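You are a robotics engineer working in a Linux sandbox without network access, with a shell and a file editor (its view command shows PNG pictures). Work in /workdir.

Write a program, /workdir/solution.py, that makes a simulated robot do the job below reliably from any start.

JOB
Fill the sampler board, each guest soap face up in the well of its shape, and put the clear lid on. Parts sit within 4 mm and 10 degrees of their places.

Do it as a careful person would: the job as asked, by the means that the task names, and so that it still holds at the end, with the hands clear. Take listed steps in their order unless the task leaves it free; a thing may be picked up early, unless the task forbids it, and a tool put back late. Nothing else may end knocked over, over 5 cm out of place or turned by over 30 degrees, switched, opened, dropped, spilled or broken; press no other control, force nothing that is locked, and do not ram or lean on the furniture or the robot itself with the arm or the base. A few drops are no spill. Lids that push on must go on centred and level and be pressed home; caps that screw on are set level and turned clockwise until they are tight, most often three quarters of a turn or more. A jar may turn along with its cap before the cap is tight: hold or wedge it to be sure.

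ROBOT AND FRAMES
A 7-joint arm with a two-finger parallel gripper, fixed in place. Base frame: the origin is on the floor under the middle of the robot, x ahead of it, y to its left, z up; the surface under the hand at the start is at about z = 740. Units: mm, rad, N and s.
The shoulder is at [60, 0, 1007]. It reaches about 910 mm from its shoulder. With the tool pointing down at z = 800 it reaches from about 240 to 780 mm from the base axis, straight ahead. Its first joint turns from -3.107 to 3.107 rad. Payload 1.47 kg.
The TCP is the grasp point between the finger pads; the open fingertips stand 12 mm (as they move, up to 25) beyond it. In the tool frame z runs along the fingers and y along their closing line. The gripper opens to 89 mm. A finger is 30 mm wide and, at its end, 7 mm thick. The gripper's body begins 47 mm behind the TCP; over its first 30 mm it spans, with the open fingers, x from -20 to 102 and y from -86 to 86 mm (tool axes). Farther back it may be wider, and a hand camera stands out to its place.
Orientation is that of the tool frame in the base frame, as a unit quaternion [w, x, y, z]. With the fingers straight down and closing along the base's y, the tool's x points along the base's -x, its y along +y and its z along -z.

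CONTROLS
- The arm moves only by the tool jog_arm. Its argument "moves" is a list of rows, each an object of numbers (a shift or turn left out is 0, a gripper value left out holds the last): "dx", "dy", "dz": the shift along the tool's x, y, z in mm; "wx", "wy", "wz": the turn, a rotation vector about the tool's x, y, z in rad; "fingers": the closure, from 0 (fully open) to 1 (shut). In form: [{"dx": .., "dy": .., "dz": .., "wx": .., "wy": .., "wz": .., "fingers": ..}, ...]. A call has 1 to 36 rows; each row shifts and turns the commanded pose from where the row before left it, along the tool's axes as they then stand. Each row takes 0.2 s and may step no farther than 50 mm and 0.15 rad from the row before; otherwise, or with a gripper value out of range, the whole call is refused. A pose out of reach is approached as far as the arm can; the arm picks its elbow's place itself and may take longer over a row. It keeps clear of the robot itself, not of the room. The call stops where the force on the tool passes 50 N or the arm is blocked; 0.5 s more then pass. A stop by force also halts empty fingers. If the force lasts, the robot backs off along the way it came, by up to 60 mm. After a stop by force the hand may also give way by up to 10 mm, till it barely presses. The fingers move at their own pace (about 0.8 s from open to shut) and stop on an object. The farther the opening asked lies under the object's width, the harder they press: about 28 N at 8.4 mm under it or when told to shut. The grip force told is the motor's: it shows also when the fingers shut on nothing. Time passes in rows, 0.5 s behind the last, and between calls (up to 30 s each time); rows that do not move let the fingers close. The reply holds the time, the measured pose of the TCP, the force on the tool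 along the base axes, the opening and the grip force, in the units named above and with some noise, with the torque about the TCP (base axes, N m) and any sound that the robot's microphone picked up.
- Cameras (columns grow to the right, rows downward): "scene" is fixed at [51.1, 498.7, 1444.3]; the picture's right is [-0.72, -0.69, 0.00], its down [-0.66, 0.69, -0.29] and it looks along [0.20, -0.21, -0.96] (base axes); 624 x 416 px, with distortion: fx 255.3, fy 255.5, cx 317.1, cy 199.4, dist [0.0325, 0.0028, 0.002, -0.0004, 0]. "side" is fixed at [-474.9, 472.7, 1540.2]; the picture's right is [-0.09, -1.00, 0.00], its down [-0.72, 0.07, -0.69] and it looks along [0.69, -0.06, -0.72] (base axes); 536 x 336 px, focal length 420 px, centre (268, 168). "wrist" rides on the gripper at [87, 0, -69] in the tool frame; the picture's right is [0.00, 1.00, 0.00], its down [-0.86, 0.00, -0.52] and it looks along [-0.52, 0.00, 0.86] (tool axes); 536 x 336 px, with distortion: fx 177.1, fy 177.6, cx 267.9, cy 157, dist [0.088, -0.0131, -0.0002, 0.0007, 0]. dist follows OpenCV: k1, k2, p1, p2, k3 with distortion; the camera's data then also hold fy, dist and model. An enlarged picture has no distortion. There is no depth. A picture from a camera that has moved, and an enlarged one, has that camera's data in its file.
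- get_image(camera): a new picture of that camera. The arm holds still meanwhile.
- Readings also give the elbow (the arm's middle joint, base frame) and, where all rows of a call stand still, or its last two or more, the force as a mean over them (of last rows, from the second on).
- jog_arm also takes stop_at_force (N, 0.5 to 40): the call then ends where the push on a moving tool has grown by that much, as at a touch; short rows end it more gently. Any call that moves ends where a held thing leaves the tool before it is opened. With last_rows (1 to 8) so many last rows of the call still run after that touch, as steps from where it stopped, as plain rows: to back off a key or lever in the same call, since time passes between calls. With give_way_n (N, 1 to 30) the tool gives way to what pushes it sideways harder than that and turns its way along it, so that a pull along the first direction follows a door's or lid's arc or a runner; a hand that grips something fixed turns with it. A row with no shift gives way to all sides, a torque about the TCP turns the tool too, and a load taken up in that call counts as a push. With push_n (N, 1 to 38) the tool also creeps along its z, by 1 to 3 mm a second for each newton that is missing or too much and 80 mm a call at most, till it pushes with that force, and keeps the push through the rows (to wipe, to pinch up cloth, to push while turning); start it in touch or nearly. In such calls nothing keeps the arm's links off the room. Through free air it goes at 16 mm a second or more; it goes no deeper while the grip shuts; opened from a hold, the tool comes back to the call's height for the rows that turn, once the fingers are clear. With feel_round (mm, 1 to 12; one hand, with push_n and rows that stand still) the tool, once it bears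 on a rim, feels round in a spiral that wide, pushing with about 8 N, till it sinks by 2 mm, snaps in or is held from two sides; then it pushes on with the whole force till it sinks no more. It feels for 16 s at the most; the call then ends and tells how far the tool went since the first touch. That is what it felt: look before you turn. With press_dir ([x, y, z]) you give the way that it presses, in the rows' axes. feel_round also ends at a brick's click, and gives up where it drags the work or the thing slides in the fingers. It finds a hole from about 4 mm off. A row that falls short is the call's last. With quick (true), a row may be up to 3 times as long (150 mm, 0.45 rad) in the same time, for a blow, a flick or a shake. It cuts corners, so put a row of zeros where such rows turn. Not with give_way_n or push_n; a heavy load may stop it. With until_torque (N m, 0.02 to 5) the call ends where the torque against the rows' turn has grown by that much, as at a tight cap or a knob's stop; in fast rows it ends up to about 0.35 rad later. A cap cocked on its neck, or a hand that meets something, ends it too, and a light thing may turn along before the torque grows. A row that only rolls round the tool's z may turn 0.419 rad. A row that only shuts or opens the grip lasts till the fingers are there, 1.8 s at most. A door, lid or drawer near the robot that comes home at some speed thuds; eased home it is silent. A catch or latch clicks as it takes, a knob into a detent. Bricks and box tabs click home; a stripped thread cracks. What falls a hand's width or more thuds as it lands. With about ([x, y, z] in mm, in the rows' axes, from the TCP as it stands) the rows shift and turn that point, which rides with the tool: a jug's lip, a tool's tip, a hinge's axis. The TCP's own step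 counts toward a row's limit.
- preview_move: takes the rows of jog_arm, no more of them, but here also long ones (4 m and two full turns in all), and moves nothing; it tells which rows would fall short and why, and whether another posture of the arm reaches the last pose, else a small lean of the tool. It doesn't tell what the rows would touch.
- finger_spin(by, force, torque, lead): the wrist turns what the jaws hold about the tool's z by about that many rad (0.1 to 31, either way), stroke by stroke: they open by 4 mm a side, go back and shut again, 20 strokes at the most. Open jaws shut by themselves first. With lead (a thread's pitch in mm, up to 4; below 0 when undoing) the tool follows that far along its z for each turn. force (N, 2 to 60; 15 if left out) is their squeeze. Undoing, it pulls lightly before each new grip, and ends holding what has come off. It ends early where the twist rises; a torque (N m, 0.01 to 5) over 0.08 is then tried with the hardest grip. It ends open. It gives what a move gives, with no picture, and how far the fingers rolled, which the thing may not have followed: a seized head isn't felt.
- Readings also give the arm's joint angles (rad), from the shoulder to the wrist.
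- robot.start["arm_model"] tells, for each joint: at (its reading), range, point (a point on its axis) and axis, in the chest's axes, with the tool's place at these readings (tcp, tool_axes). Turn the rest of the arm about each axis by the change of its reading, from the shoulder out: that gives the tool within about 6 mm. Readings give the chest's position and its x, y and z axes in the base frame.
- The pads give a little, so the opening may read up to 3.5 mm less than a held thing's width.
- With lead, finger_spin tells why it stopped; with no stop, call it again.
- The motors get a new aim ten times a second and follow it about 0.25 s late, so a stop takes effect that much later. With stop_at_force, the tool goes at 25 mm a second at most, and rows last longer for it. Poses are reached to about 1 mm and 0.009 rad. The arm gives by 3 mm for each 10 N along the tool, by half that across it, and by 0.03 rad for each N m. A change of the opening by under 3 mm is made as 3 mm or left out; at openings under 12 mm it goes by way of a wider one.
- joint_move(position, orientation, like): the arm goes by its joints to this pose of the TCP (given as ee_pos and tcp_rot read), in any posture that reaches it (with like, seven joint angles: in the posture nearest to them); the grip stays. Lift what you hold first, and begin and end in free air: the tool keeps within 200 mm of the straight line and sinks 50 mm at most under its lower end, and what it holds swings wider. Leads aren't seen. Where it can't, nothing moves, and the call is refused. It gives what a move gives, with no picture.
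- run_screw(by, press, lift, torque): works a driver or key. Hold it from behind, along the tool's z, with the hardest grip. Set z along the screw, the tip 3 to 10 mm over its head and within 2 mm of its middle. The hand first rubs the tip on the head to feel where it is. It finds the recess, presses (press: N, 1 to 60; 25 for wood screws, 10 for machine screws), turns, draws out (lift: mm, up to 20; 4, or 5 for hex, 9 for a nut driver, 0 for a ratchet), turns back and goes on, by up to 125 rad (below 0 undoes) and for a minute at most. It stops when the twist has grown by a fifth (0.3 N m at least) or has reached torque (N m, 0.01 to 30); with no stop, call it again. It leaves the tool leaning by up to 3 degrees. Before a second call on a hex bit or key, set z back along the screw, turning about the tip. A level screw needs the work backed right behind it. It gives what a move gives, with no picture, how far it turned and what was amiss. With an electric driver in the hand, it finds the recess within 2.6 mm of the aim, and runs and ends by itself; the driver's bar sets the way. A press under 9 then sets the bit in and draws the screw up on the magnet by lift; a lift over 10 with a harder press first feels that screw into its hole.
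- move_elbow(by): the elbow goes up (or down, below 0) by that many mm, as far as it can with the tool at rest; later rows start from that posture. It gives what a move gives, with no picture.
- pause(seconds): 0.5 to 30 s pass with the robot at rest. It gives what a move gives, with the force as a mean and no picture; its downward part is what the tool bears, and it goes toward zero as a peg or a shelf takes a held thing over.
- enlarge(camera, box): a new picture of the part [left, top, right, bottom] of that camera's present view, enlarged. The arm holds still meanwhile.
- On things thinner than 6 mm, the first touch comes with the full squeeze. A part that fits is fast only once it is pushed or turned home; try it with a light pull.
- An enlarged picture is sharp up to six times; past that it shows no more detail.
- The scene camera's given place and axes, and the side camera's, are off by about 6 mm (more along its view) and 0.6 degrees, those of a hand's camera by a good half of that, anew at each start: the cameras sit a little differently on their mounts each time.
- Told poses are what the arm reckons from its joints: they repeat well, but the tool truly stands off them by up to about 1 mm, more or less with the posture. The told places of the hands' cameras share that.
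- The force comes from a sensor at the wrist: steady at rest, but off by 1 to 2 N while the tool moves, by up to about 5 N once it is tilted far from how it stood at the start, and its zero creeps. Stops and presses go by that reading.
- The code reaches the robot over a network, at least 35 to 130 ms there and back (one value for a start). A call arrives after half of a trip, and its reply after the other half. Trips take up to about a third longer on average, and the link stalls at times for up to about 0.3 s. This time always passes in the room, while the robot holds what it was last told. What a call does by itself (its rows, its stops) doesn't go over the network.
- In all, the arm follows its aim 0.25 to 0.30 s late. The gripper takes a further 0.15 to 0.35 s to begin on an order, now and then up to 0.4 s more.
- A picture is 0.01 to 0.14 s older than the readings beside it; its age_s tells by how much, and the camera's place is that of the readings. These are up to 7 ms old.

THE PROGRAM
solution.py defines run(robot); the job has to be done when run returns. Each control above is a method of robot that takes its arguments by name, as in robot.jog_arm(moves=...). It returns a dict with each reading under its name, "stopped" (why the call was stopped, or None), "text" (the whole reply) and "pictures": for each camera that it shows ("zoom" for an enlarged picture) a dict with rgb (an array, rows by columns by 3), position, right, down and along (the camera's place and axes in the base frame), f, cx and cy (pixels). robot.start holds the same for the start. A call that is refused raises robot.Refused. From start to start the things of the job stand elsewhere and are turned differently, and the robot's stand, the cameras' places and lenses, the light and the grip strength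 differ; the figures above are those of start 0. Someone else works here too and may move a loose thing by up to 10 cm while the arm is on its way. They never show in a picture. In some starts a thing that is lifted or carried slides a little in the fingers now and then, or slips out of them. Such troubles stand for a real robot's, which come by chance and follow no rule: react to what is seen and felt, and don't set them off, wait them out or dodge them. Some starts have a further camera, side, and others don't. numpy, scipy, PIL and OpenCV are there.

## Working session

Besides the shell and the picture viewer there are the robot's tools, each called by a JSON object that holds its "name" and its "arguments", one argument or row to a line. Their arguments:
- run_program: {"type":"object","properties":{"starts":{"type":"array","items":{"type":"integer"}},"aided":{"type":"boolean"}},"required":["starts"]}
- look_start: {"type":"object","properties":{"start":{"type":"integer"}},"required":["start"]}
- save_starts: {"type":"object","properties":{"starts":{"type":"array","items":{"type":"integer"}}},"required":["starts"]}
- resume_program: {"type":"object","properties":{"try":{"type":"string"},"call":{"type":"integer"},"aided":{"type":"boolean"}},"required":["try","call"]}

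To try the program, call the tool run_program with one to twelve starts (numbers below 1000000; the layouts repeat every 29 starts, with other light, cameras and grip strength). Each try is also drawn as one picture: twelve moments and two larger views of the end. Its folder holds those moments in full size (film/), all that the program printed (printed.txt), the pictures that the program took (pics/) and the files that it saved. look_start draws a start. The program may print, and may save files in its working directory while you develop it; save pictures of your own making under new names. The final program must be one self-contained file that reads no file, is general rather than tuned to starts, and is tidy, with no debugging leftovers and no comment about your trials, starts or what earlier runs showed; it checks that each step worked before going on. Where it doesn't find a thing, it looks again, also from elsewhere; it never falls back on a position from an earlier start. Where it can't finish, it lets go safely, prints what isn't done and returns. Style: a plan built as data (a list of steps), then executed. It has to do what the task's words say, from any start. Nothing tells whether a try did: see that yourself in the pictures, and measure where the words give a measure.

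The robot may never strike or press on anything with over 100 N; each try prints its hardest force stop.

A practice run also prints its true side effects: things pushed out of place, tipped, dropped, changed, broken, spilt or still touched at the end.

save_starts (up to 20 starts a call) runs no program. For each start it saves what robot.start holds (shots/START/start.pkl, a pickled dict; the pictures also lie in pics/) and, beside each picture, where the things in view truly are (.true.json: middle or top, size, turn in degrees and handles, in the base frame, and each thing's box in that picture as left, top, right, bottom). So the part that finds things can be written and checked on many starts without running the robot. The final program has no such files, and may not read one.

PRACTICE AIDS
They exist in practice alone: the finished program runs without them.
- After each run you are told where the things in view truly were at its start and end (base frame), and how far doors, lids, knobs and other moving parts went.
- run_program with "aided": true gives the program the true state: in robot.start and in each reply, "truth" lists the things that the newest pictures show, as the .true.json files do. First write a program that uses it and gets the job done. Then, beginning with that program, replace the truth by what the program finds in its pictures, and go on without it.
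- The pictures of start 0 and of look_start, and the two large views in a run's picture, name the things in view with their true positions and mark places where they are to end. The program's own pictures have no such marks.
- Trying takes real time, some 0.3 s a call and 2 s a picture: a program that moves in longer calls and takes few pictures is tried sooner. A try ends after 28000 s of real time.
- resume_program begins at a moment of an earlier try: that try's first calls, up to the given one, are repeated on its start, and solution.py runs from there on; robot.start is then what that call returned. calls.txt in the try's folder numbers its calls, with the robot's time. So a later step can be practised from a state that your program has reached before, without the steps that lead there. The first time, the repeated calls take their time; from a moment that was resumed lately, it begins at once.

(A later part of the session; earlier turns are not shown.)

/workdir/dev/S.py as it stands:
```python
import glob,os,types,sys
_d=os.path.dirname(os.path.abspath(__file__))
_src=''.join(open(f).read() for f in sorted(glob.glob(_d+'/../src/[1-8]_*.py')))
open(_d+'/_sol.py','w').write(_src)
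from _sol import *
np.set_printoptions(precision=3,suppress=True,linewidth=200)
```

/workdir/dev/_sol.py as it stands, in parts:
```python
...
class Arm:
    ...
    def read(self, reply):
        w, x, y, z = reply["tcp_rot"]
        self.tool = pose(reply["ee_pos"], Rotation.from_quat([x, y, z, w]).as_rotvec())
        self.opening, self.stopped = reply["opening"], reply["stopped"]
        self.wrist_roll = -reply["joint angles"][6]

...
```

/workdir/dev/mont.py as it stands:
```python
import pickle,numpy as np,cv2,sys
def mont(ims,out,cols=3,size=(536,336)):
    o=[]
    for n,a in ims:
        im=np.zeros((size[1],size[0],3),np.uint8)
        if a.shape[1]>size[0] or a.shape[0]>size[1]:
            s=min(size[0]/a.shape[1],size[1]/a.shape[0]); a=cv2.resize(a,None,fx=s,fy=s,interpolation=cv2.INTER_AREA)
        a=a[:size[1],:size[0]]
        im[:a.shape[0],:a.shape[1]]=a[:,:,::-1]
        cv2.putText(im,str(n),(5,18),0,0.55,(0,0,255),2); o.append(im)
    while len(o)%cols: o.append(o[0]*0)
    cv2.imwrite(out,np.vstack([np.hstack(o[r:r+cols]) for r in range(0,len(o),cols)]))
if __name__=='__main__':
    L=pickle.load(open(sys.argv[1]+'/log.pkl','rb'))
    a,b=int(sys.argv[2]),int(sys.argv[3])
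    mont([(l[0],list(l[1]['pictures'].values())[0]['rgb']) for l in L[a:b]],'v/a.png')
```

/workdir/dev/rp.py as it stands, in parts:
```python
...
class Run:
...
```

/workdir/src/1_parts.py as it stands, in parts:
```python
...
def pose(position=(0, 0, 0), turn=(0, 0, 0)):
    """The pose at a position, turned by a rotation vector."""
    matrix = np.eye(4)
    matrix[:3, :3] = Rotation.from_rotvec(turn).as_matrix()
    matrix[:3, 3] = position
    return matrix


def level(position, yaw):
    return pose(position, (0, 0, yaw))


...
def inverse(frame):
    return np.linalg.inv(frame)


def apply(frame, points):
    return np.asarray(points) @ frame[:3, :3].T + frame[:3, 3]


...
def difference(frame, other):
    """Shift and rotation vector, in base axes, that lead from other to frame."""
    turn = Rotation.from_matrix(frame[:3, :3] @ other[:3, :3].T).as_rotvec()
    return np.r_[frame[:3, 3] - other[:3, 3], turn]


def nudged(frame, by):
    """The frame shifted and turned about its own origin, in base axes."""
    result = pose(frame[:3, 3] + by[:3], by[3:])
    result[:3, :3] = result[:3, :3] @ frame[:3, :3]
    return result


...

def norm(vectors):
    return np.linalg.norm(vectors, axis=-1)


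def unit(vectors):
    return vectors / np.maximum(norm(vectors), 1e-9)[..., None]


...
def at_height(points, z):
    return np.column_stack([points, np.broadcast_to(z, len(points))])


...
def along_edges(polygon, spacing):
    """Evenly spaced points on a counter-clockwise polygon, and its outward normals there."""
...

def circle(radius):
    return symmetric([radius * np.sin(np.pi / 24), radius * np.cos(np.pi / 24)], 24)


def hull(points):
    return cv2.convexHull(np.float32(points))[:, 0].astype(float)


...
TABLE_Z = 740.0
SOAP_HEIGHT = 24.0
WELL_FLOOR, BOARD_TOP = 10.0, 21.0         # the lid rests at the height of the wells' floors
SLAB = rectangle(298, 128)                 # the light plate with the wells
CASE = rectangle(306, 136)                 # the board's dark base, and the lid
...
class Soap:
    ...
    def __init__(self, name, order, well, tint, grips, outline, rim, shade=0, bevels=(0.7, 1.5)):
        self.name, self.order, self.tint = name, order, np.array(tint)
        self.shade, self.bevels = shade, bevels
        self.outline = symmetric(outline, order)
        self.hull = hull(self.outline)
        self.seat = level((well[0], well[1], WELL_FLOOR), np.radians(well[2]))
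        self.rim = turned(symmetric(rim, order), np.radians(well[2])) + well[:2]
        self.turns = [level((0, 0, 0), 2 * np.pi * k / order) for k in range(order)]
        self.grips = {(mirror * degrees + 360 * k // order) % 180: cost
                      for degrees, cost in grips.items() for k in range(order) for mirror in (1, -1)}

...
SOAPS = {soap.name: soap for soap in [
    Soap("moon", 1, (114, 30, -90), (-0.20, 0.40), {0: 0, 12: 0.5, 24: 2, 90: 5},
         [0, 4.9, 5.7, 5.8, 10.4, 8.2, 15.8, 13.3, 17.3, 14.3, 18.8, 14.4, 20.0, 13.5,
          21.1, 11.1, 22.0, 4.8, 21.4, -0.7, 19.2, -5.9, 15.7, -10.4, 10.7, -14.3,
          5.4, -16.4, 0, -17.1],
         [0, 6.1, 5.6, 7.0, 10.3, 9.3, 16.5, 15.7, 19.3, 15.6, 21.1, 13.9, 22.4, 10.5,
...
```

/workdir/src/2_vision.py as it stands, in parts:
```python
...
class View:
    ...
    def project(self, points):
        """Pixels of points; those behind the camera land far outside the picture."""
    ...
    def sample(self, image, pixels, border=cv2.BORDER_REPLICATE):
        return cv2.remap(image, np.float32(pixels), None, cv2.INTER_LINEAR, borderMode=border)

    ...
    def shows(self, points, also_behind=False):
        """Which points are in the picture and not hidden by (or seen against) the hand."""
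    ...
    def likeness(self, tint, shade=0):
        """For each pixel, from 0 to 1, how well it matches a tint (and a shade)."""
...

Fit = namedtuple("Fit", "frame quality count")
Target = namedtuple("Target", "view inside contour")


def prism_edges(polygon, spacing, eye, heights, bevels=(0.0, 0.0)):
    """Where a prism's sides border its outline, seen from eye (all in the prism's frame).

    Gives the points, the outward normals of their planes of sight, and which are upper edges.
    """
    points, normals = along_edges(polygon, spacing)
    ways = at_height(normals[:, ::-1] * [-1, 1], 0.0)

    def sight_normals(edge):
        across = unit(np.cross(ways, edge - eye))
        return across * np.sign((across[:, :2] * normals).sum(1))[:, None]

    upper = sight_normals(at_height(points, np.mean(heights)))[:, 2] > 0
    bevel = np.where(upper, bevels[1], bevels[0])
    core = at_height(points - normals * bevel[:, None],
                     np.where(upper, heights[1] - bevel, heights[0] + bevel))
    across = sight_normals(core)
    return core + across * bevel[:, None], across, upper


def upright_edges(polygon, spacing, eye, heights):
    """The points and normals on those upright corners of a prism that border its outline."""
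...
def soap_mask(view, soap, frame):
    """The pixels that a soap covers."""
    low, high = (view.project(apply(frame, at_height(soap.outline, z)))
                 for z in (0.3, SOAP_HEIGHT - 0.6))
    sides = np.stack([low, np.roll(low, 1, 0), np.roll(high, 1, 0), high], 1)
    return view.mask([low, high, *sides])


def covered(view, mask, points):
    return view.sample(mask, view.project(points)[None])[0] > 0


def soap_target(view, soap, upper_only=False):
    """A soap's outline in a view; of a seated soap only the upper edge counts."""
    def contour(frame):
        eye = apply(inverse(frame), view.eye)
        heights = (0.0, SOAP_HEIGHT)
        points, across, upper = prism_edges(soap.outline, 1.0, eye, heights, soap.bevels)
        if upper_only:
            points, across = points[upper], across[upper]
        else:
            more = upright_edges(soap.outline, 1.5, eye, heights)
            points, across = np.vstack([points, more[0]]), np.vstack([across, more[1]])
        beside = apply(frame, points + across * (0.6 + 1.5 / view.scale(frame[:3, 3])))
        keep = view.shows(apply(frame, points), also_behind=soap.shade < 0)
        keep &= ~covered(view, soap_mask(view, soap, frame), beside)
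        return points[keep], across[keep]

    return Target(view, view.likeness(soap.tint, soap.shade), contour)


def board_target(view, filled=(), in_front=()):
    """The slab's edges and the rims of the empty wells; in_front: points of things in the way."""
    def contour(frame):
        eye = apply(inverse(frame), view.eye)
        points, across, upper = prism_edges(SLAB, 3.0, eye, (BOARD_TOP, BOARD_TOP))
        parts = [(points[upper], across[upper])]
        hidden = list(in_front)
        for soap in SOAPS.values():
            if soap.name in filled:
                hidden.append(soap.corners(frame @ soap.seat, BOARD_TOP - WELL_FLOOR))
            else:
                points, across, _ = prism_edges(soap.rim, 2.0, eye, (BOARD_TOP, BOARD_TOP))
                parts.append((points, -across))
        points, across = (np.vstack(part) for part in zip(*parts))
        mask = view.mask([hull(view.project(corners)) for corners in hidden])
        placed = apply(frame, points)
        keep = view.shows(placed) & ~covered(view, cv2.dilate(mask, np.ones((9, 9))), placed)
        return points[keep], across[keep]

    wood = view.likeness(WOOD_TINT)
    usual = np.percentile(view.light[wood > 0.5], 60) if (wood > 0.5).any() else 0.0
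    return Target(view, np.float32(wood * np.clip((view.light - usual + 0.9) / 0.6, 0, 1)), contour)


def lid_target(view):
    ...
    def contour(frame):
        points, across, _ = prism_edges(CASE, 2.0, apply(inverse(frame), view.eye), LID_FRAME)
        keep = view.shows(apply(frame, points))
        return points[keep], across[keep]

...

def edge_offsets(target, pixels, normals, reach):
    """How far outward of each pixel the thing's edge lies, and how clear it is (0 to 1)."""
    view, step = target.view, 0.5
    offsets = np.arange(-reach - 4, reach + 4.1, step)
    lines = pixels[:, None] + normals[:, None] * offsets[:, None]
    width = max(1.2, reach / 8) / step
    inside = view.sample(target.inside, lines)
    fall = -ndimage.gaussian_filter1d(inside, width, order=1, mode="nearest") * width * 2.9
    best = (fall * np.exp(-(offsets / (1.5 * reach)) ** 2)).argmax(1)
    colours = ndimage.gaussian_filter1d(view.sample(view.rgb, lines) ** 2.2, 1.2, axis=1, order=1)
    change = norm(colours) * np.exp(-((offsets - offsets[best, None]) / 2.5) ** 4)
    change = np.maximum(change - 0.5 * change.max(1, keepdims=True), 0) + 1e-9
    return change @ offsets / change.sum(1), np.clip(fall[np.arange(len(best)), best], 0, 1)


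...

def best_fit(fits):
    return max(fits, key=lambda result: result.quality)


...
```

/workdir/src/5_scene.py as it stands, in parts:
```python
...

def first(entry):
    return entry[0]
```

View /workdir/v/a.png

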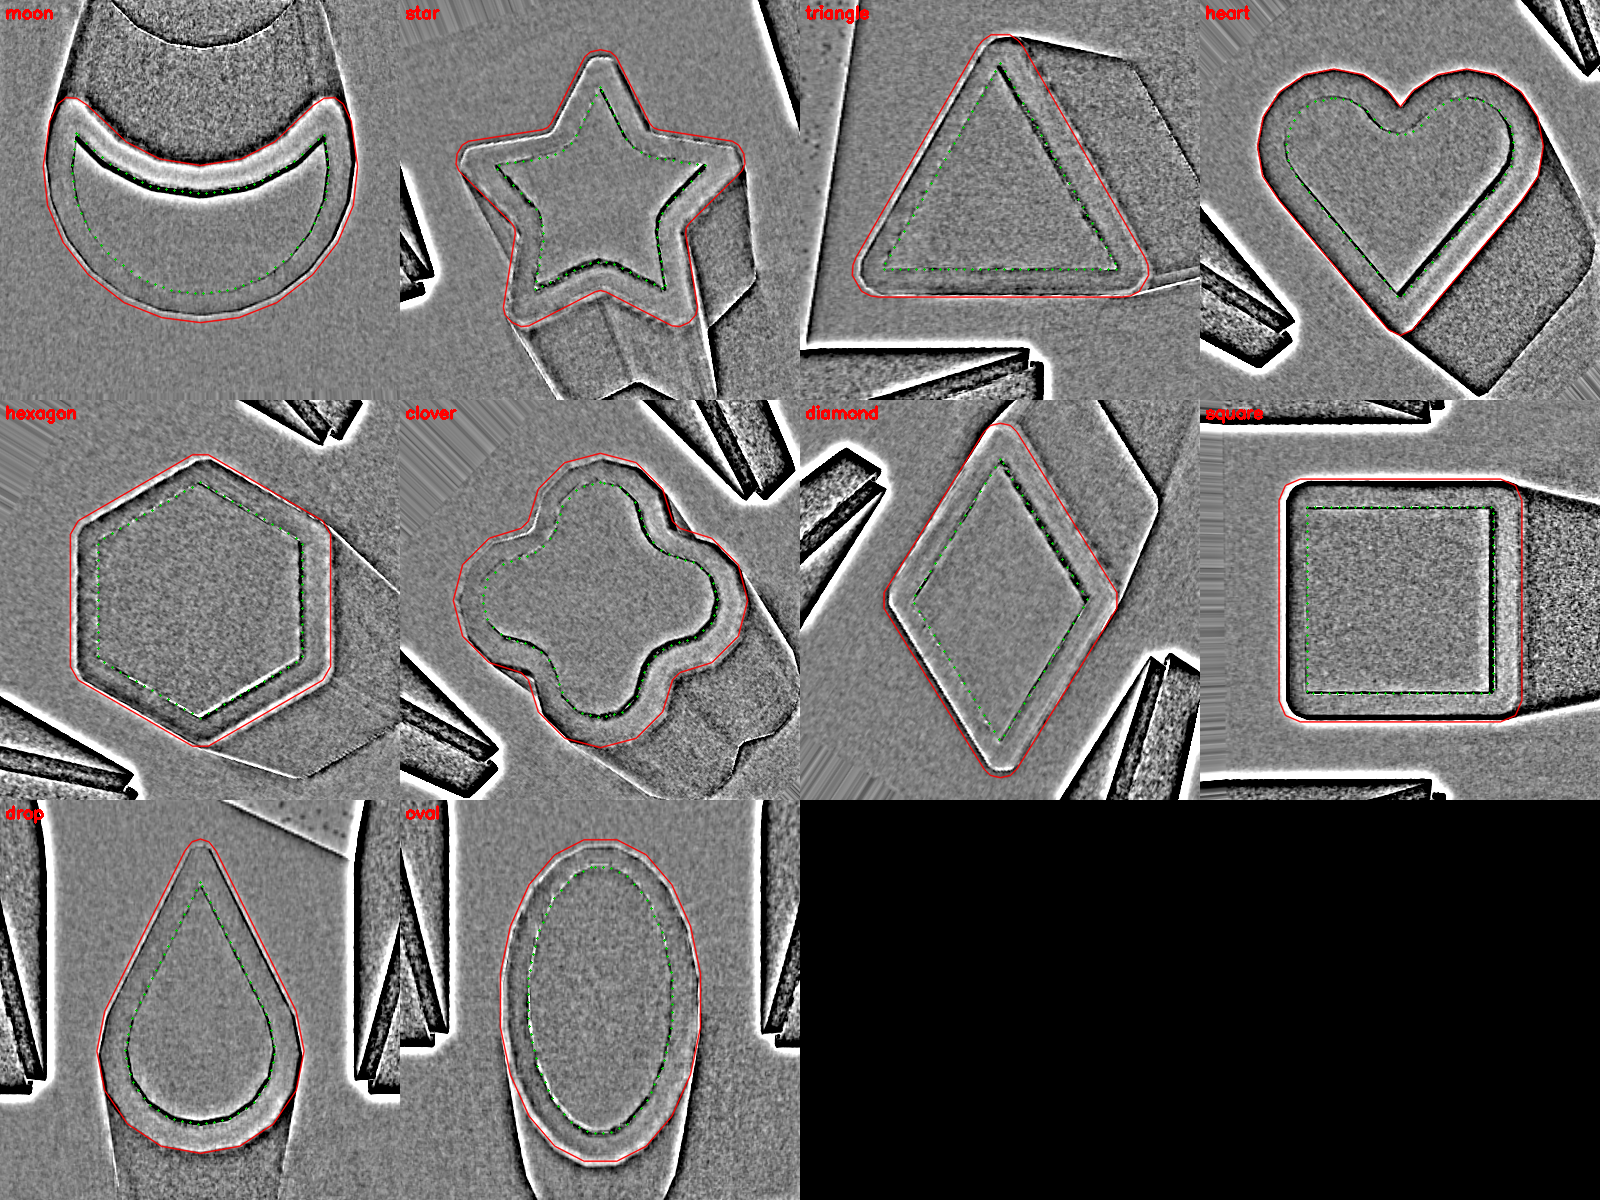

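```bash
cd /workdir && cp -r src src_v1 && python3 - <<'E'
import re
p='src/1_parts.py'; s=open(p).read()
s=s.replace('''def circle(radius):''','''def inset(polygon, by, spacing):
    """Points and outward normals on the line that runs that far inside a polygon."""
    points, normals = along_edges(polygon, spacing)
    points = points - by * normals
    depths = [cv2.pointPolygonTest(np.float32(polygon), tuple(point), True) for point in points]
    keep = np.array(depths) > by - 0.1
    return points[keep], normals[keep]


def circle(radius):''')
s=s.replace('''SOAP_HEIGHT = 24.0
''','''SOAP_HEIGHT = 24.0
PANEL_INSET, PANEL_Z = 4.0, 24.3           # the low wall of the raised panel on a soap's face
''')
s=s.replace('''        self.hull = hull(self.outline)
''','''        self.hull = hull(self.outline)
        self.panel = inset(self.outline, PANEL_INSET, 1.0)
''')
open(p,'w').write(s)

p='src/2_vision.py'; s=open(p).read()
a=s.index('Fit = namedtuple'); b=s.index('def prism_edges')
s=s[:a]+'''Fit = namedtuple("Fit", "frame quality count")
Target = namedtuple("Target", "view inside contour")   # inside: a map of the thing's colour, if any
Contour = namedtuple("Contour", "points across grooves")   # grooves: which are thin dark lines


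def contour_of(points, across, keep, grooves=False):
    return Contour(points[keep], across[keep], np.broadcast_to(grooves, len(points))[keep])


'''+s[b:]
a=s.index('def soap_target'); b=s.index('def board_target')
s=s[:a]+'''def soap_target(view, soap, upper_only=False):
    """A soap's outline and panel in a view; of a seated soap only the upper part counts."""
    def contour(frame):
        eye = apply(inverse(frame), view.eye)
        heights = (0.0, SOAP_HEIGHT)
        points, across, upper = prism_edges(soap.outline, 1.0, eye, heights, soap.bevels)
        if upper_only:
            points, across = points[upper], across[upper]
        else:
            more = upright_edges(soap.outline, 1.5, eye, heights)
            points, across = np.vstack([points, more[0]]), np.vstack([across, more[1]])
        beside = apply(frame, points + across * (0.6 + 1.5 / view.scale(frame[:3, 3])))
        keep = view.shows(apply(frame, points), also_behind=soap.shade < 0)
        keep &= ~covered(view, soap_mask(view, soap, frame), beside)
        wall, normals = at_height(soap.panel[0], PANEL_Z), at_height(soap.panel[1], 0.0)
        facing = (unit(eye - wall) * normals).sum(1) > 0.2
        facing &= view.shows(apply(frame, wall)) & (eye[2] > PANEL_Z + 20)
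        wall_across = unit(np.cross(normals[:, [1, 0, 2]] * [-1, 1, 0], eye - wall))
        return contour_of(np.vstack([points, wall]), np.vstack([across, wall_across]),
                          np.r_[keep, facing], np.arange(len(keep) + len(wall)) >= len(keep))

    return Target(view, None, contour)


'''+s[b:]
s=s.replace('''np.ones((9, 9))), placed)
        return points[keep], across[keep]''','''np.ones((9, 9))), placed)
        return contour_of(points, across, keep)''')
s=s.replace('''        keep = view.shows(apply(frame, points))
        return points[keep], across[keep]''','''        return contour_of(points, across, view.shows(apply(frame, points)))''')
a=s.index('def edge_offsets'); b=s.index('def best_fit')
s=s[:a]+'''def normals_in(view, frame, across):
    """The directions in the picture that lead outward from a contour."""
    return unit((across @ frame[:3, :3].T @ view.frame[:3, :3])[:, :2])


def edge_offsets(target, pixels, normals, grooves, reach):
    """How far outward of each pixel the thing's edge lies, and how clear it is (0 to 1)."""
    def slope(profile, width, order=1):
        return ndimage.gaussian_filter1d(profile, width, axis=1, order=order, mode="nearest")

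    view = target.view
    offsets = np.arange(-reach - 4, reach + 4.1, 0.5)
    lines = pixels[:, None] + normals[:, None] * offsets[:, None]
    sideways = normals[:, None, ::-1] * [1, -1]
    colours = np.mean([view.sample(view.rgb, lines + k * sideways) for k in (-2, -1, 0, 1, 2)], 0)
    change = norm(slope(colours ** 2.2, 1.2))
    if target.inside is None:
        valley = np.maximum(slope(colours.mean(2), 2.2, order=2), 0)
        clear = np.where(grooves[:, None], valley / 0.6, norm(slope(colours, 2.0)) / 3.0)
        change[grooves] = valley[grooves]
        clear = np.where(clear >= ndimage.maximum_filter1d(clear, 5), np.tanh(clear), 0)
    else:
        width = max(2.4, reach / 4)
        clear = -slope(view.sample(target.inside, lines), width) * width * 2.9
    best = (clear * np.exp(-(offsets / (1.5 * reach)) ** 2)).argmax(1)
    change *= np.exp(-((offsets - offsets[best, None]) / 2.5) ** 4)
    change = np.maximum(change - 0.5 * change.max(1, keepdims=True), 0) + 1e-9
    return change @ offsets / change.sum(1), np.clip(clear[np.arange(len(best)), best], 0, 1)


def fit(targets, guess, spread, reach, axes=np.eye(4)):
    """Fit a thing's pose to its edges, which are at first looked for up to reach mm away.

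    spread says how far the pose may stray from the guess: three shifts along and three turns
    about the given axes. The quality is the share of the contour that has an edge on it.
    """
    axes = np.kron(np.eye(2), axes[:3, :3])
    stiffness = axes @ np.diag(1 / np.square(spread)) @ axes.T
    frame, quality, count = guess, 0, 0
    for share in (1, 1, 0.7, 0.5, 0.35, 0.2, 0.1, 0, 0, 0):
        matrix, vector = stiffness.copy(), stiffness @ difference(guess, frame)
        hits = count = 0
        for target in targets:
            view = target.view
            points, across, grooves = target.contour(frame)
            if len(points) < 8:
                continue
            points, normals = apply(frame, points), normals_in(view, frame, across)
            scale = view.scale(points.mean(0))
            pixels, search = view.project(points), max(share * reach * scale, 3.0)
            offsets, clear = edge_offsets(target, pixels, normals, grooves, search)
            moves = np.stack([((view.project(points + shift) - pixels) * normals).sum(1) / 0.1
                              for shift in np.eye(3) * 0.1], 1)
            rows = np.hstack([moves, np.cross(points - frame[:3, 3], moves)])
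            weights = np.clip((clear - 0.25) / 0.35, 0, 1) / (1 + (offsets / (0.3 * search)) ** 2)
            matrix += rows.T @ (rows * weights[:, None]) / 4
            vector += rows.T @ (offsets * weights) / 4
            hits += ((clear > 0.35) & (np.abs(offsets) < max(1.2, 0.3 * scale))).sum()
            count += len(points)
        frame = nudged(frame, np.linalg.solve(matrix, vector))
        quality = hits / max(count, 40)
    return Fit(frame, quality, count)


def edge_maps(view, slack):
    """For eight directions, how clear an edge across it lies within slack pixels."""
    smooth = cv2.GaussianBlur(view.rgb, (0, 0), 1.2)
    down, right = np.gradient(smooth, axis=(0, 1))
    slopes = np.array([norm(np.cos(angle) * right + np.sin(angle) * down)
                       for angle in np.arange(8) * np.pi / 8], np.float32)
    clear = np.clip((slopes - 1.5 * np.roll(slopes, 4, 0) - 1.0) / 3.0, 0, 1)
    disc = cv2.getStructuringElement(cv2.MORPH_ELLIPSE, (2 * int(slack) + 1,) * 2)
    return np.array([cv2.GaussianBlur(cv2.dilate(part, disc), (0, 0), slack / 2) for part in clear])


def search(targets, guesses, shifts, slack, count=5):
    """The guesses, each at its best shift, that have most edges within slack mm of their contour."""
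    maps = [edge_maps(target.view, max(slack * target.view.scale(guesses[0][:3, 3]), 1.0))
            for target in targets]
    results = []
    for frame in guesses:
        found, total = np.zeros(len(shifts)), 0
        for (view, _, contour), edges in zip(targets, maps):
            points, across, _ = contour(frame)
            normals = normals_in(view, frame, across[::2])
            directions = np.round(np.arctan2(normals[:, 1], normals[:, 0]) / np.pi * 8).astype(int)
            pixels = view.project(apply(frame, points[::2]) + shifts[:, None])
            pixels = np.clip(np.round(pixels), 0, view.size - 1).astype(int)
            found += edges[directions % 8, pixels[..., 1], pixels[..., 0]].sum(1)
            total += len(normals)
        results.append((found.max() / max(total, 20), pose(shifts[found.argmax()]) @ frame))
    return [frame for _, frame in sorted(results, key=first, reverse=True)[:count]]


def grid(*steps):
    return np.stack(np.meshgrid(*steps), -1).reshape(-1, len(steps))


def face_likeness(view, soap, frame):
    """How much of the place of a soap's face has its colour."""
    face = apply(frame, at_height(np.vstack([soap.panel[0], soap.panel[0] / 2]), SOAP_HEIGHT))
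    face = face[view.shows(face)]
    colour = view.likeness(soap.tint, soap.shade)
    return view.sample(colour, view.project(face)[None]).mean() if len(face) else 0.0


ON_TABLE = (20, 20, 0.3, 0.001, 0.001, 0.5)
IN_WELL = (0.7, 0.7, 0.4, 0.005, 0.005, 0.03)
IN_HAND = (2, 0.5, 2, 0.01, 0.05, 0.03)       # along and about the tool's axes
FREE = (20, 20, 20, 0.1, 0.1, 0.5)


def fit_standing_soap(view, soap, near, within):
    """The pose of a soap that stands level, within so many mm of a point under its middle."""
    targets = [soap_target(view, soap)]
    steps = np.arange(-within, within + 0.1, 1.5)
    guesses = [level(near, yaw) for yaw in np.arange(0, 2 * np.pi / soap.order, np.pi / 30)]
    guesses = search(targets, guesses, grid(steps, steps, [0]), 1.0)
    return best_fit(fit(targets, guess, ON_TABLE, 2) for guess in guesses)


def fit_held_soap(view, soap, guess):
    """The pose of a soap between the fingers, where it may have slid along the pads."""
    targets, axes = [soap_target(view, soap)], view.tool[:3, :3]
    found = fit(targets, guess, IN_HAND, 1, view.tool)
    if found.quality > 0.85:
        return found
    middle = pose(apply(guess, (0, 0, SOAP_HEIGHT / 2)))
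    guesses = [middle @ pose(turn=axes @ (0, tilt, yaw)) @ inverse(middle) @ guess
               for tilt in np.arange(-0.6, 0.61, 0.06) for yaw in (-0.1, 0, 0.1)]
    shifts = grid(np.arange(-12, 12.1, 1.2), [0], np.arange(-6, 12.1, 1.2)) @ axes.T
    slid = best_fit(fit(targets, guess, IN_HAND, 1.5, view.tool)
                    for guess in search(targets, guesses, shifts, 0.8, 8))
    return slid if slid.quality > found.quality + 0.08 else found


'''+s[b:]
open(p,'w').write(s)
p='src/5_scene.py'; s=open(p).read()
s=s.replace('''

def first(entry):
    return entry[0]
''','')
open(p,'w').write(s)
p='src/1_parts.py'; s=open(p).read()
s=s.replace('''def norm(vectors):''','''def first(entry):
    return entry[0]


def norm(vectors):''')
open(p,'w').write(s)
E
cat > dev/draw.py <<'E'
from S import *
def resid(target,frame):
    v=target.view; p,a,g=target.contour(frame)
    P=apply(frame,p); px=v.project(P); n=normals_in(v,frame,a)
    off,cl=edge_offsets(target,px,n,g,3.0)
    return p,a,g,px,off,cl,v.scale(P.mean(0))
def draw(target,frame,up=2,crop=None):
    v=target.view
    im=cv2.resize(np.uint8(v.rgb),None,fx=up,fy=up,interpolation=cv2.INTER_CUBIC)
    if len(target.contour(frame)[0]):
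        p,a,g,px,off,cl,sc=resid(target,frame)
        for q,o,c in zip(px,off,cl):
            good=c>.35 and abs(o)<max(1.2,.3*sc)
            cv2.circle(im,tuple(np.int32(((q+.5)*up-.5)*16)),16,(0,255,0) if good else (255,0,0),-1,cv2.LINE_AA,4)
    return im
E
cd dev && cat > t3.py <<'E'
from rp import *
import time
R=Run(8); ims=[]
seen=set()
for f in R.fits:
    if f['who']=='measure' and f['kind'].startswith('soap') and f['quality']>0.7 and f['call'] not in seen:
        seen.add(f['call'])
        n=f['vars']['soap']
        v=R.view(f['views'][0]); s=SOAPS[n]
        t=time.time()
        r=fit_standing_soap(v,s,f['frame'][:3,3]+[3,-2,0],9)
        d=min((difference(r.frame@k,f['frame']) for k in s.turns),key=lambda d:abs(d[5]))
        T=soap_target(v,s); p,a,g,px,off,cl,sc=resid(T,r.frame)
        print(f['call'],'%-8s'%n,'q %.2f'%r.quality,d*[1,1,1,1e3,1e3,1e3],'groove n %d off %.2f clear %.2f'%(g.sum(),np.median(off[g])/sc,np.median(cl[g])),'step off %.2f sd %.2f'%(np.median(off[~g])/sc,np.std(off[~g])/sc),'face %.2f'%face_likeness(v,s,r.frame),'%.1fs'%(time.time()-t))
        ims.append((n,draw(T,r.frame,1)))
mont(ims,'/workdir/v/a.png',cols=4)
E
python3 t3.py
```

```text
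17 moon     q 0.99 [ 0.043  0.068  0.083  0.008 -0.012  0.325] groove n 34 off 0.01 clear 1.00 step off 0.02 sd 0.09 face 0.92 0.5s
20 moon     q 0.93 [0.093 0.181 0.192 0.089 0.018 0.948] groove n 34 off -0.02 clear 1.00 step off 0.00 sd 0.17 face 0.82 0.4s
34 star     q 0.98 [ 0.03  -0.006  0.024 -0.048  0.133  0.378] groove n 32 off 0.04 clear 0.99 step off 0.00 sd 0.05 face 0.98 0.3s
37 star     q 0.98 [-0.004  0.003  0.005 -0.034  0.073 -0.564] groove n 34 off 0.01 clear 1.00 step off 0.01 sd 0.09 face 0.83 0.3s
60 triangle q 0.97 [-0.057  0.002 -0.078  0.2   -0.131  1.861] groove n 34 off -0.07 clear 0.76 step off -0.01 sd 0.08 face 1.00 0.3s
63 triangle q 0.96 [-0.166 -0.003 -0.153  0.201 -0.261  3.21 ] groove n 34 off -0.12 clear 0.88 step off -0.01 sd 0.13 face 0.99 0.3s
77 heart    q 0.97 [-0.054 -0.057 -0.041  0.496 -0.087  0.516] groove n 33 off -0.24 clear 1.00 step off 0.00 sd 0.09 face 0.99 0.4s
80 heart    q 0.97 [-0.061 -0.113 -0.042  0.494 -0.125  2.174] groove n 33 off -0.18 clear 1.00 step off 0.00 sd 0.13 face 0.86 0.4s
103 hexagon  q 0.94 [-0.026 -0.001 -0.064  0.044  0.064  2.524] groove n 35 off 0.17 clear 0.97 step off -0.01 sd 0.07 face 0.96 0.3s
106 hexagon  q 0.99 [ 0.04  -0.071  0.027  0.105  0.12  -0.843] groove n 35 off 0.14 clear 0.97 step off 0.00 sd 0.08 face 0.88 0.3s
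129 clover   q 0.95 [ 0.099  0.04   0.17   0.051 -0.111 -1.361] groove n 39 off -0.05 clear 0.98 step off 0.01 sd 0.12 face 0.95 0.3s
132 clover   q 0.95 [-0.04  -0.037 -0.061  0.009  0.08   0.979] groove n 39 off -0.01 clear 0.98 step off -0.00 sd 0.10 face 0.73 0.3s
146 diamond  q 0.98 [-0.03  -0.003 -0.048 -0.034  0.048 -1.673] groove n 24 off 0.01 clear 0.96 step off -0.01 sd 0.10 face 0.99 0.3s
149 diamond  q 0.84 [ 0.11  -0.044  0.07   0.062  0.062  4.472] groove n 24 off -0.02 clear 0.97 step off 0.01 sd 0.25 face 0.99 0.3s
237 square   q 1.00 [-0.033 -0.071 -0.09   0.101 -0.178 -1.429] groove n 26 off -0.04 clear 0.96 step off -0.00 sd 0.05 face 1.00 0.3s
240 square   q 1.00 [ 0.04   0.043  0.041  0.009  0.021 -0.964] groove n 26 off -0.01 clear 0.93 step off 0.01 sd 0.06 face 1.00 0.3s
257 drop     q 1.00 [ 0.075  0.039  0.08  -0.013  0.095 -0.088] groove n 28 off 0.00 clear 1.00 step off 0.01 sd 0.11 face 0.96 0.4s
260 drop     q 0.93 [ 0.033  0.045  0.019 -0.125  0.135  2.581] groove n 28 off 0.02 clear 1.00 step off 0.02 sd 0.14 face 0.69 0.4s
274 oval     q 0.98 [-0.029  0.011 -0.089  0.029  0.062 -3.406] groove n 19 off 0.16 clear 0.97 step off 0.00 sd 0.06 face 0.99 0.3s
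277 oval     q 0.98 [-0.044 -0.011 -0.127  0.136  0.123 -2.282] groove n 32 off -0.01 clear 0.95 step off -0.01 sd 0.09 face 0.99 0.3s
```

View /workdir/v/a.png

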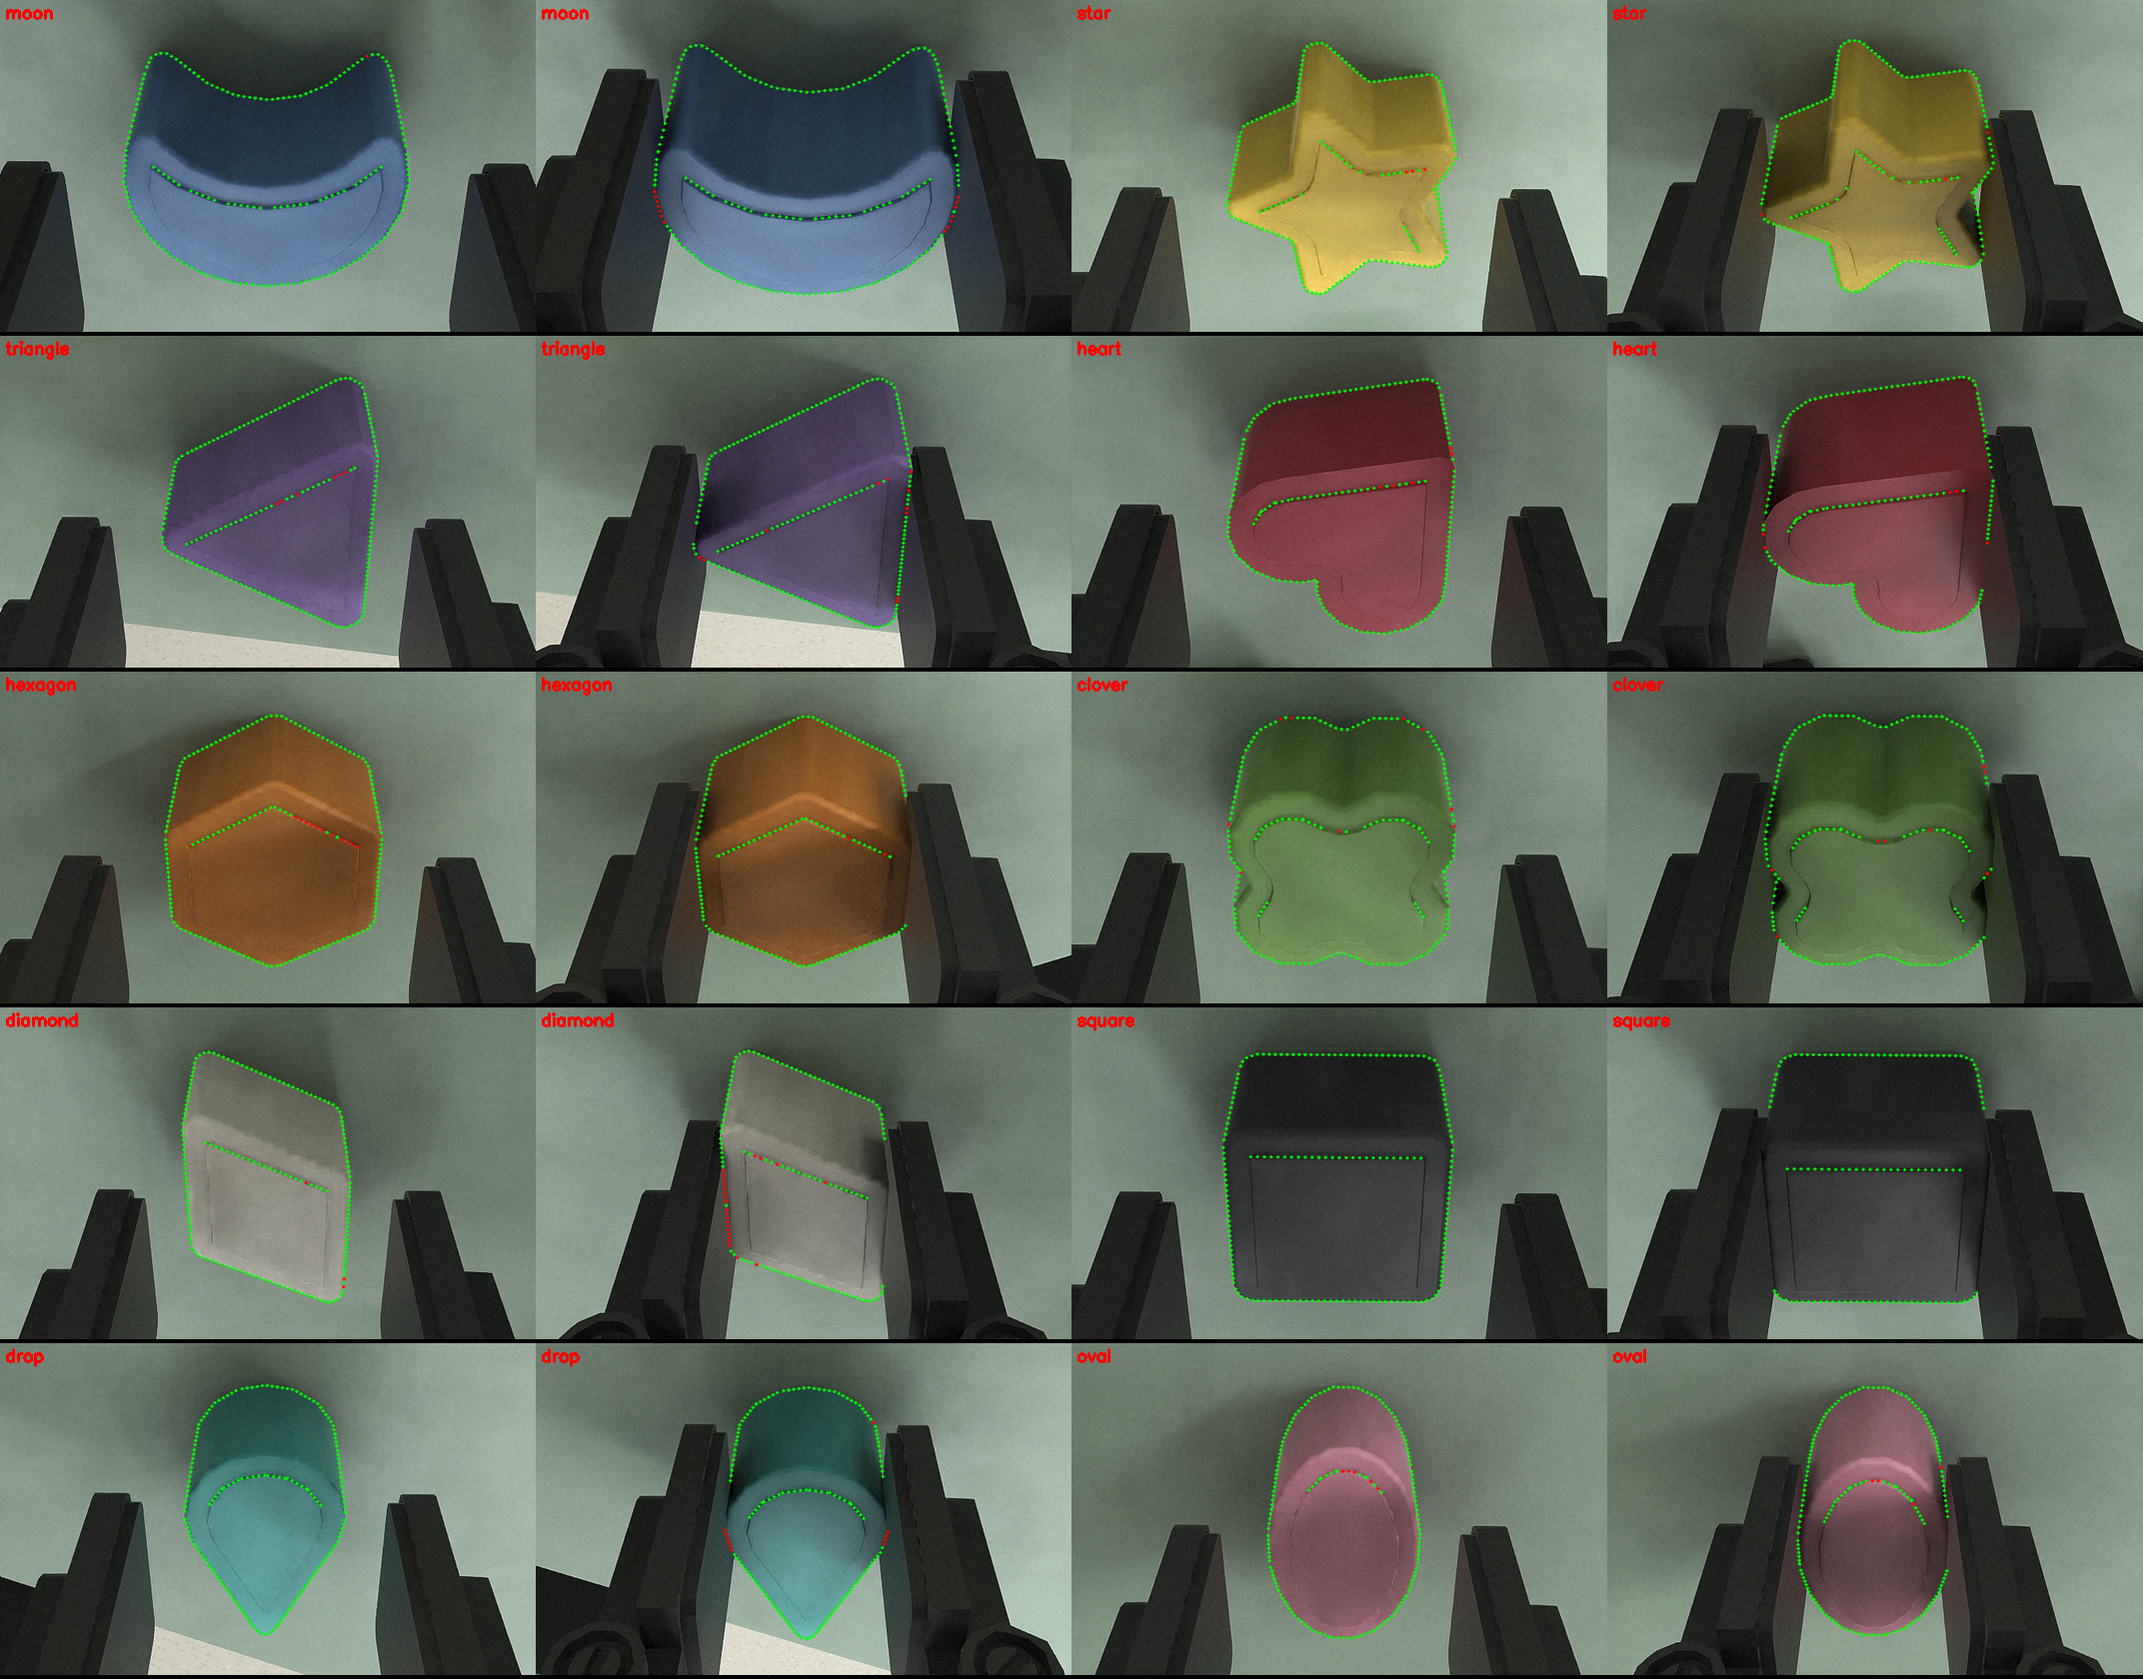

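```bash
cd /workdir/dev && cat > t4.py <<'E'
from rp import *
import time
R=Run(8); ims=[]
seen=set(); grip={}
rng=np.random.default_rng(0)
K=np.array([1,1,1,1e3,1e3,1e3])
for f in R.fits:
    if not f['kind'].startswith('soap') or f['call'] in seen: continue
    n=f['vars']['soap']; s=SOAPS[n]
    if f['who']=='measure' and f['quality']>0.7:
        seen.add(f['call']); v=R.view(f['views'][0])
        r=fit([soap_target(v,s)],f['frame'],ON_TABLE,2); grip[n]=inverse(v.tool)@r.frame
    if f['who']=='measure_held':
        seen.add(f['call']); v=R.view(f['views'][0])
        g=v.tool@grip[n]
        r=fit_held_soap(v,s,g)
        mid=pose((0,0,0))
        d=difference(inverse(v.tool)@r.frame,grip[n])*K
        out=[]
        t=time.time()
        for k in range(2):
            m=pose(apply(g,(0,0,12)))
            sl=pose(v.tool[:3,:3]@[rng.uniform(-7,7),0,rng.uniform(-8,2)])@m@pose(turn=v.tool[:3,:3]@[0,rng.uniform(-.35,.35),0])@inverse(m)
            r2=fit_held_soap(v,s,sl@g)
            out.append('%.2f %s'%(r2.quality,np.round((difference(inverse(v.tool)@r2.frame,grip[n])*K)[[0,2,4]],1)))
        print(f['call'],'%-8s'%n,'q %.2f'%r.quality,np.round(d,1),out,'%.1fs'%(time.time()-t))
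        if sum(a==n for a,_ in ims)<2: ims.append((n,draw(soap_target(v,s),r.frame,1)))
mont(ims,'/workdir/v/a.png',cols=4)
E
python3 t4.py
```

```text
23 moon     q 0.95 [ 0.1 -0.  -0.1 -1.   3.5  1.2] ['0.95 [ 0.1 -0.1  3.1]', '0.95 [ 0.1 -0.1  3.3]'] 1.2s
25 moon     q 0.94 [ 0.2 -0.  -0.1 -1.5  4.4  0.5] ['0.94 [ 0.2 -0.1  5.2]', '0.94 [ 0.1 -0.1  3.5]'] 0.6s
40 star     q 0.93 [-0.2 -0.1  0.1  5.7 -5.7  2.5] ['0.93 [-0.2  0.1 -6.4]', '0.94 [-0.2  0.2 -0.9]'] 1.2s
42 star     q 0.94 [-0.2 -0.   0.2  5.3 -3.   2.3] ['0.94 [-0.2  0.2 -2.3]', '0.94 [-0.2  0.2 -2.1]'] 1.2s
44 star     q 0.93 [-0.2 -0.1  0.2  5.2 -3.4  2. ] ['0.93 [-0.2  0.2 -5.3]', '0.94 [-0.2  0.3  0.5]'] 1.2s
46 star     q 0.94 [-0.2 -0.   0.2  4.8 -3.   1.7] ['0.94 [-0.2  0.2 -6.9]', '0.94 [-0.2  0.2 -2. ]'] 1.2s
48 star     q 0.94 [-0.2 -0.   0.2  4.7 -3.5  1.3] ['0.94 [-0.2  0.2 -5. ]', '0.94 [-0.2  0.2 -4.7]'] 1.2s
50 star     q 0.94 [-0.2 -0.   0.2  4.7 -2.6  1.6] ['0.94 [-0.2  0.2 -3.3]', '0.94 [-0.2  0.2 -3.8]'] 1.3s
66 triangle q 0.89 [-0.1  0.   0.1  4.7  0.8  3. ] ['0.92 [-0.2  0.1 -5.4]', '0.94 [ -0.2   0.  -14.6]'] 1.1s
68 triangle q 0.91 [-0.2 -0.   0.2  4.6  1.6  1.4] ['0.93 [-0.3  0.2 -3.9]', '0.93 [-0.3  0.2 -2.9]'] 1.1s
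83 heart    q 0.97 [-0.  -0.   0.1 -5.6  2.1 -2.2] ['0.98 [-0.1  0.2 -0.2]', '0.99 [-0.   0.   1.7]'] 1.1s
85 heart    q 0.96 [-0.  -0.   0.1 -6.   2.5 -1.9] ['0.99 [-0.4  0.3 -2.6]', '0.98 [0.  0.  0.4]'] 0.6s
87 heart    q 0.97 [-0.   0.   0.  -6.7  2.5 -1.4] ['0.97 [-0.   0.1  2.2]', '0.98 [0. 0. 1.]'] 0.6s
89 heart    q 0.97 [-0.  -0.   0.  -6.5  2.6 -1.5] ['0.98 [-0.1  0.1  1.3]', '0.98 [ 0.  -0.   2.2]'] 1.1s
91 heart    q 0.97 [ 0.   0.   0.  -7.1  2.9 -1.8] ['0.97 [ 0.1 -0.   5.6]', '0.97 [-0.   0.   2.6]'] 0.6s
93 heart    q 0.97 [-0.   0.   0.  -6.7  2.3 -1.4] ['0.97 [-0.   0.   2.6]', '0.98 [0. 0. 0.]'] 1.1s
109 hexagon  q 0.88 [ 0.1 -0.1 -0.1  2.3  4.7  2. ] ['0.89 [ 0.  -0.1  4. ]', '0.90 [ 0.  -0.1  3.7]'] 1.1s
111 hexagon  q 0.88 [ 0.  -0.1 -0.1  4.   3.6  1.8] ['0.89 [ 0.1 -0.1  4.3]', '0.90 [ 0.  -0.1  3.4]'] 1.1s
113 hexagon  q 0.88 [ 0.  -0.1 -0.1  4.   3.7  1.8] ['0.90 [-0.  -0.1  3.2]', '0.89 [ 0.  -0.1  2.9]'] 1.1s
115 hexagon  q 0.88 [ 0.  -0.1 -0.1  4.2  3.6  2.1] ['0.89 [ 0.  -0.1  3.2]', '0.88 [ 0.  -0.1  3.1]'] 1.0s
117 hexagon  q 0.88 [ 0.  -0.1 -0.1  4.   3.8  2.2] ['0.89 [ 0.  -0.1  3.7]', '0.88 [ 0.  -0.1  3. ]'] 1.0s
119 hexagon  q 0.89 [ 0.  -0.1 -0.1  4.3  3.9  2. ] ['0.89 [ 0.  -0.1  3.8]', '0.89 [ 0.  -0.1  3.7]'] 1.0s
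135 clover   q 0.98 [ -0.2  -0.    0.   -0.4 -14.7   0.5] ['0.99 [ -0.3   0.1 -16. ]', '0.89 [ 0.4 -0.3 27.9]'] 0.6s
137 clover   q 0.99 [ -0.2  -0.    0.   -0.  -13.2  -0. ] ['0.99 [ -0.2   0.1 -14.1]', '0.99 [ -0.2   0.1 -12.4]'] 1.1s
152 diamond  q 0.86 [-0.3 -0.1  0.4 -3.6  1.9  5.2] ['0.88 [-0.4  0.5  0.1]', '0.88 [-0.5  0.6 -0.3]'] 1.0s
154 diamond  q 0.88 [-0.3 -0.1  0.4 -4.1  0.4  2.5] ['0.88 [-0.3  0.4  0.3]', '0.88 [-0.4  0.4 -0.8]'] 1.0s
156 diamond  q 0.88 [-0.3 -0.1  0.4 -3.9  0.4  3.2] ['0.89 [-0.3  0.4 -0.6]', '0.88 [-0.4  0.5 -1.2]'] 1.0s
158 diamond  q 0.85 [-0.3 -0.   0.3 -4.4  0.5  2.7] ['0.85 [-0.3  0.4 -0.6]', '0.85 [-0.3  0.4 -0.6]'] 1.0s
160 diamond  q 0.85 [-0.3 -0.   0.3 -4.5  0.5  2.5] ['0.86 [-0.3  0.4 -0.8]', '0.86 [-0.3  0.3  0.8]'] 1.0s
162 diamond  q 0.88 [-0.3 -0.1  0.4 -4.4  0.6  3.4] ['0.88 [-0.4  0.4 -1. ]', '0.88 [-0.3  0.4  0.2]'] 1.0s
243 square   q 0.96 [ 0.1  0.  -0.1  0.6  0.4 -3.8] ['0.97 [ 0.1 -0.1  0.5]', '0.97 [ 0.1 -0.1 -0.4]'] 0.9s
245 square   q 0.93 [ 0.3 -0.  -0.6  3.9  1.2 -6.9] ['0.93 [ 0.3 -0.5  1.4]', '0.93 [ 0.3 -0.6  1.4]'] 0.5s
247 square   q 0.84 [ -0.7  -0.4   0.2   2.6  -3.9 -16.1] ['0.87 [ 1.4 -1.4 18.2]', '0.91 [ 2.4 -2.2 26.4]'] 0.9s
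263 drop     q 0.98 [ -0.2  -0.    0.1   0.5 -12.    2.4] ['0.98 [ -0.2   0.1 -13.9]', '0.98 [ -0.2   0.1 -12.9]'] 1.0s
265 drop     q 0.97 [ -0.2  -0.    0.1   1.6 -11.9   3.7] ['0.98 [ -0.2   0.1 -12.9]', '0.97 [ -0.3   0.2 -13.5]'] 1.0s
280 oval     q 0.88 [ -0.3  -0.    0.1  -4.9 -15.6  -8.6] ['0.88 [ -0.4   0.2 -17.9]', '0.88 [ -0.4   0.1 -17.8]'] 1.0s
282 oval     q 0.89 [ -0.3  -0.    0.   -5.3 -14.6  -8. ] ['0.91 [ -0.3   0.1 -15. ]', '0.89 [ -0.2   0.  -13.7]'] 1.1s
284 oval     q 0.88 [ -0.3  -0.    0.1  -2.3 -11.   -6.4] ['0.92 [ -0.3   0.1 -12.9]', '0.88 [ -0.3   0.1 -11.2]'] 1.1s
286 oval     q 0.88 [ -0.2  -0.    0.   -5.7 -11.6  -8.6] ['0.92 [ -0.3   0.1 -14.3]', '0.93 [ -0.3   0.1 -14.1]'] 1.2s
288 oval     q 0.86 [-0.2 -0.  -0.  -3.  -7.5 -7. ] ['0.85 [-0.2 -0.  -6.4]', '0.89 [-0.1 -0.1 -7.1]'] 1.1s
290 oval     q 0.86 [-0.2  0.   0.  -4.  -9.4 -8.3] ['0.87 [ -0.3   0.  -10.9]', '0.85 [-0.2 -0.  -5.6]'] 0.6s
```

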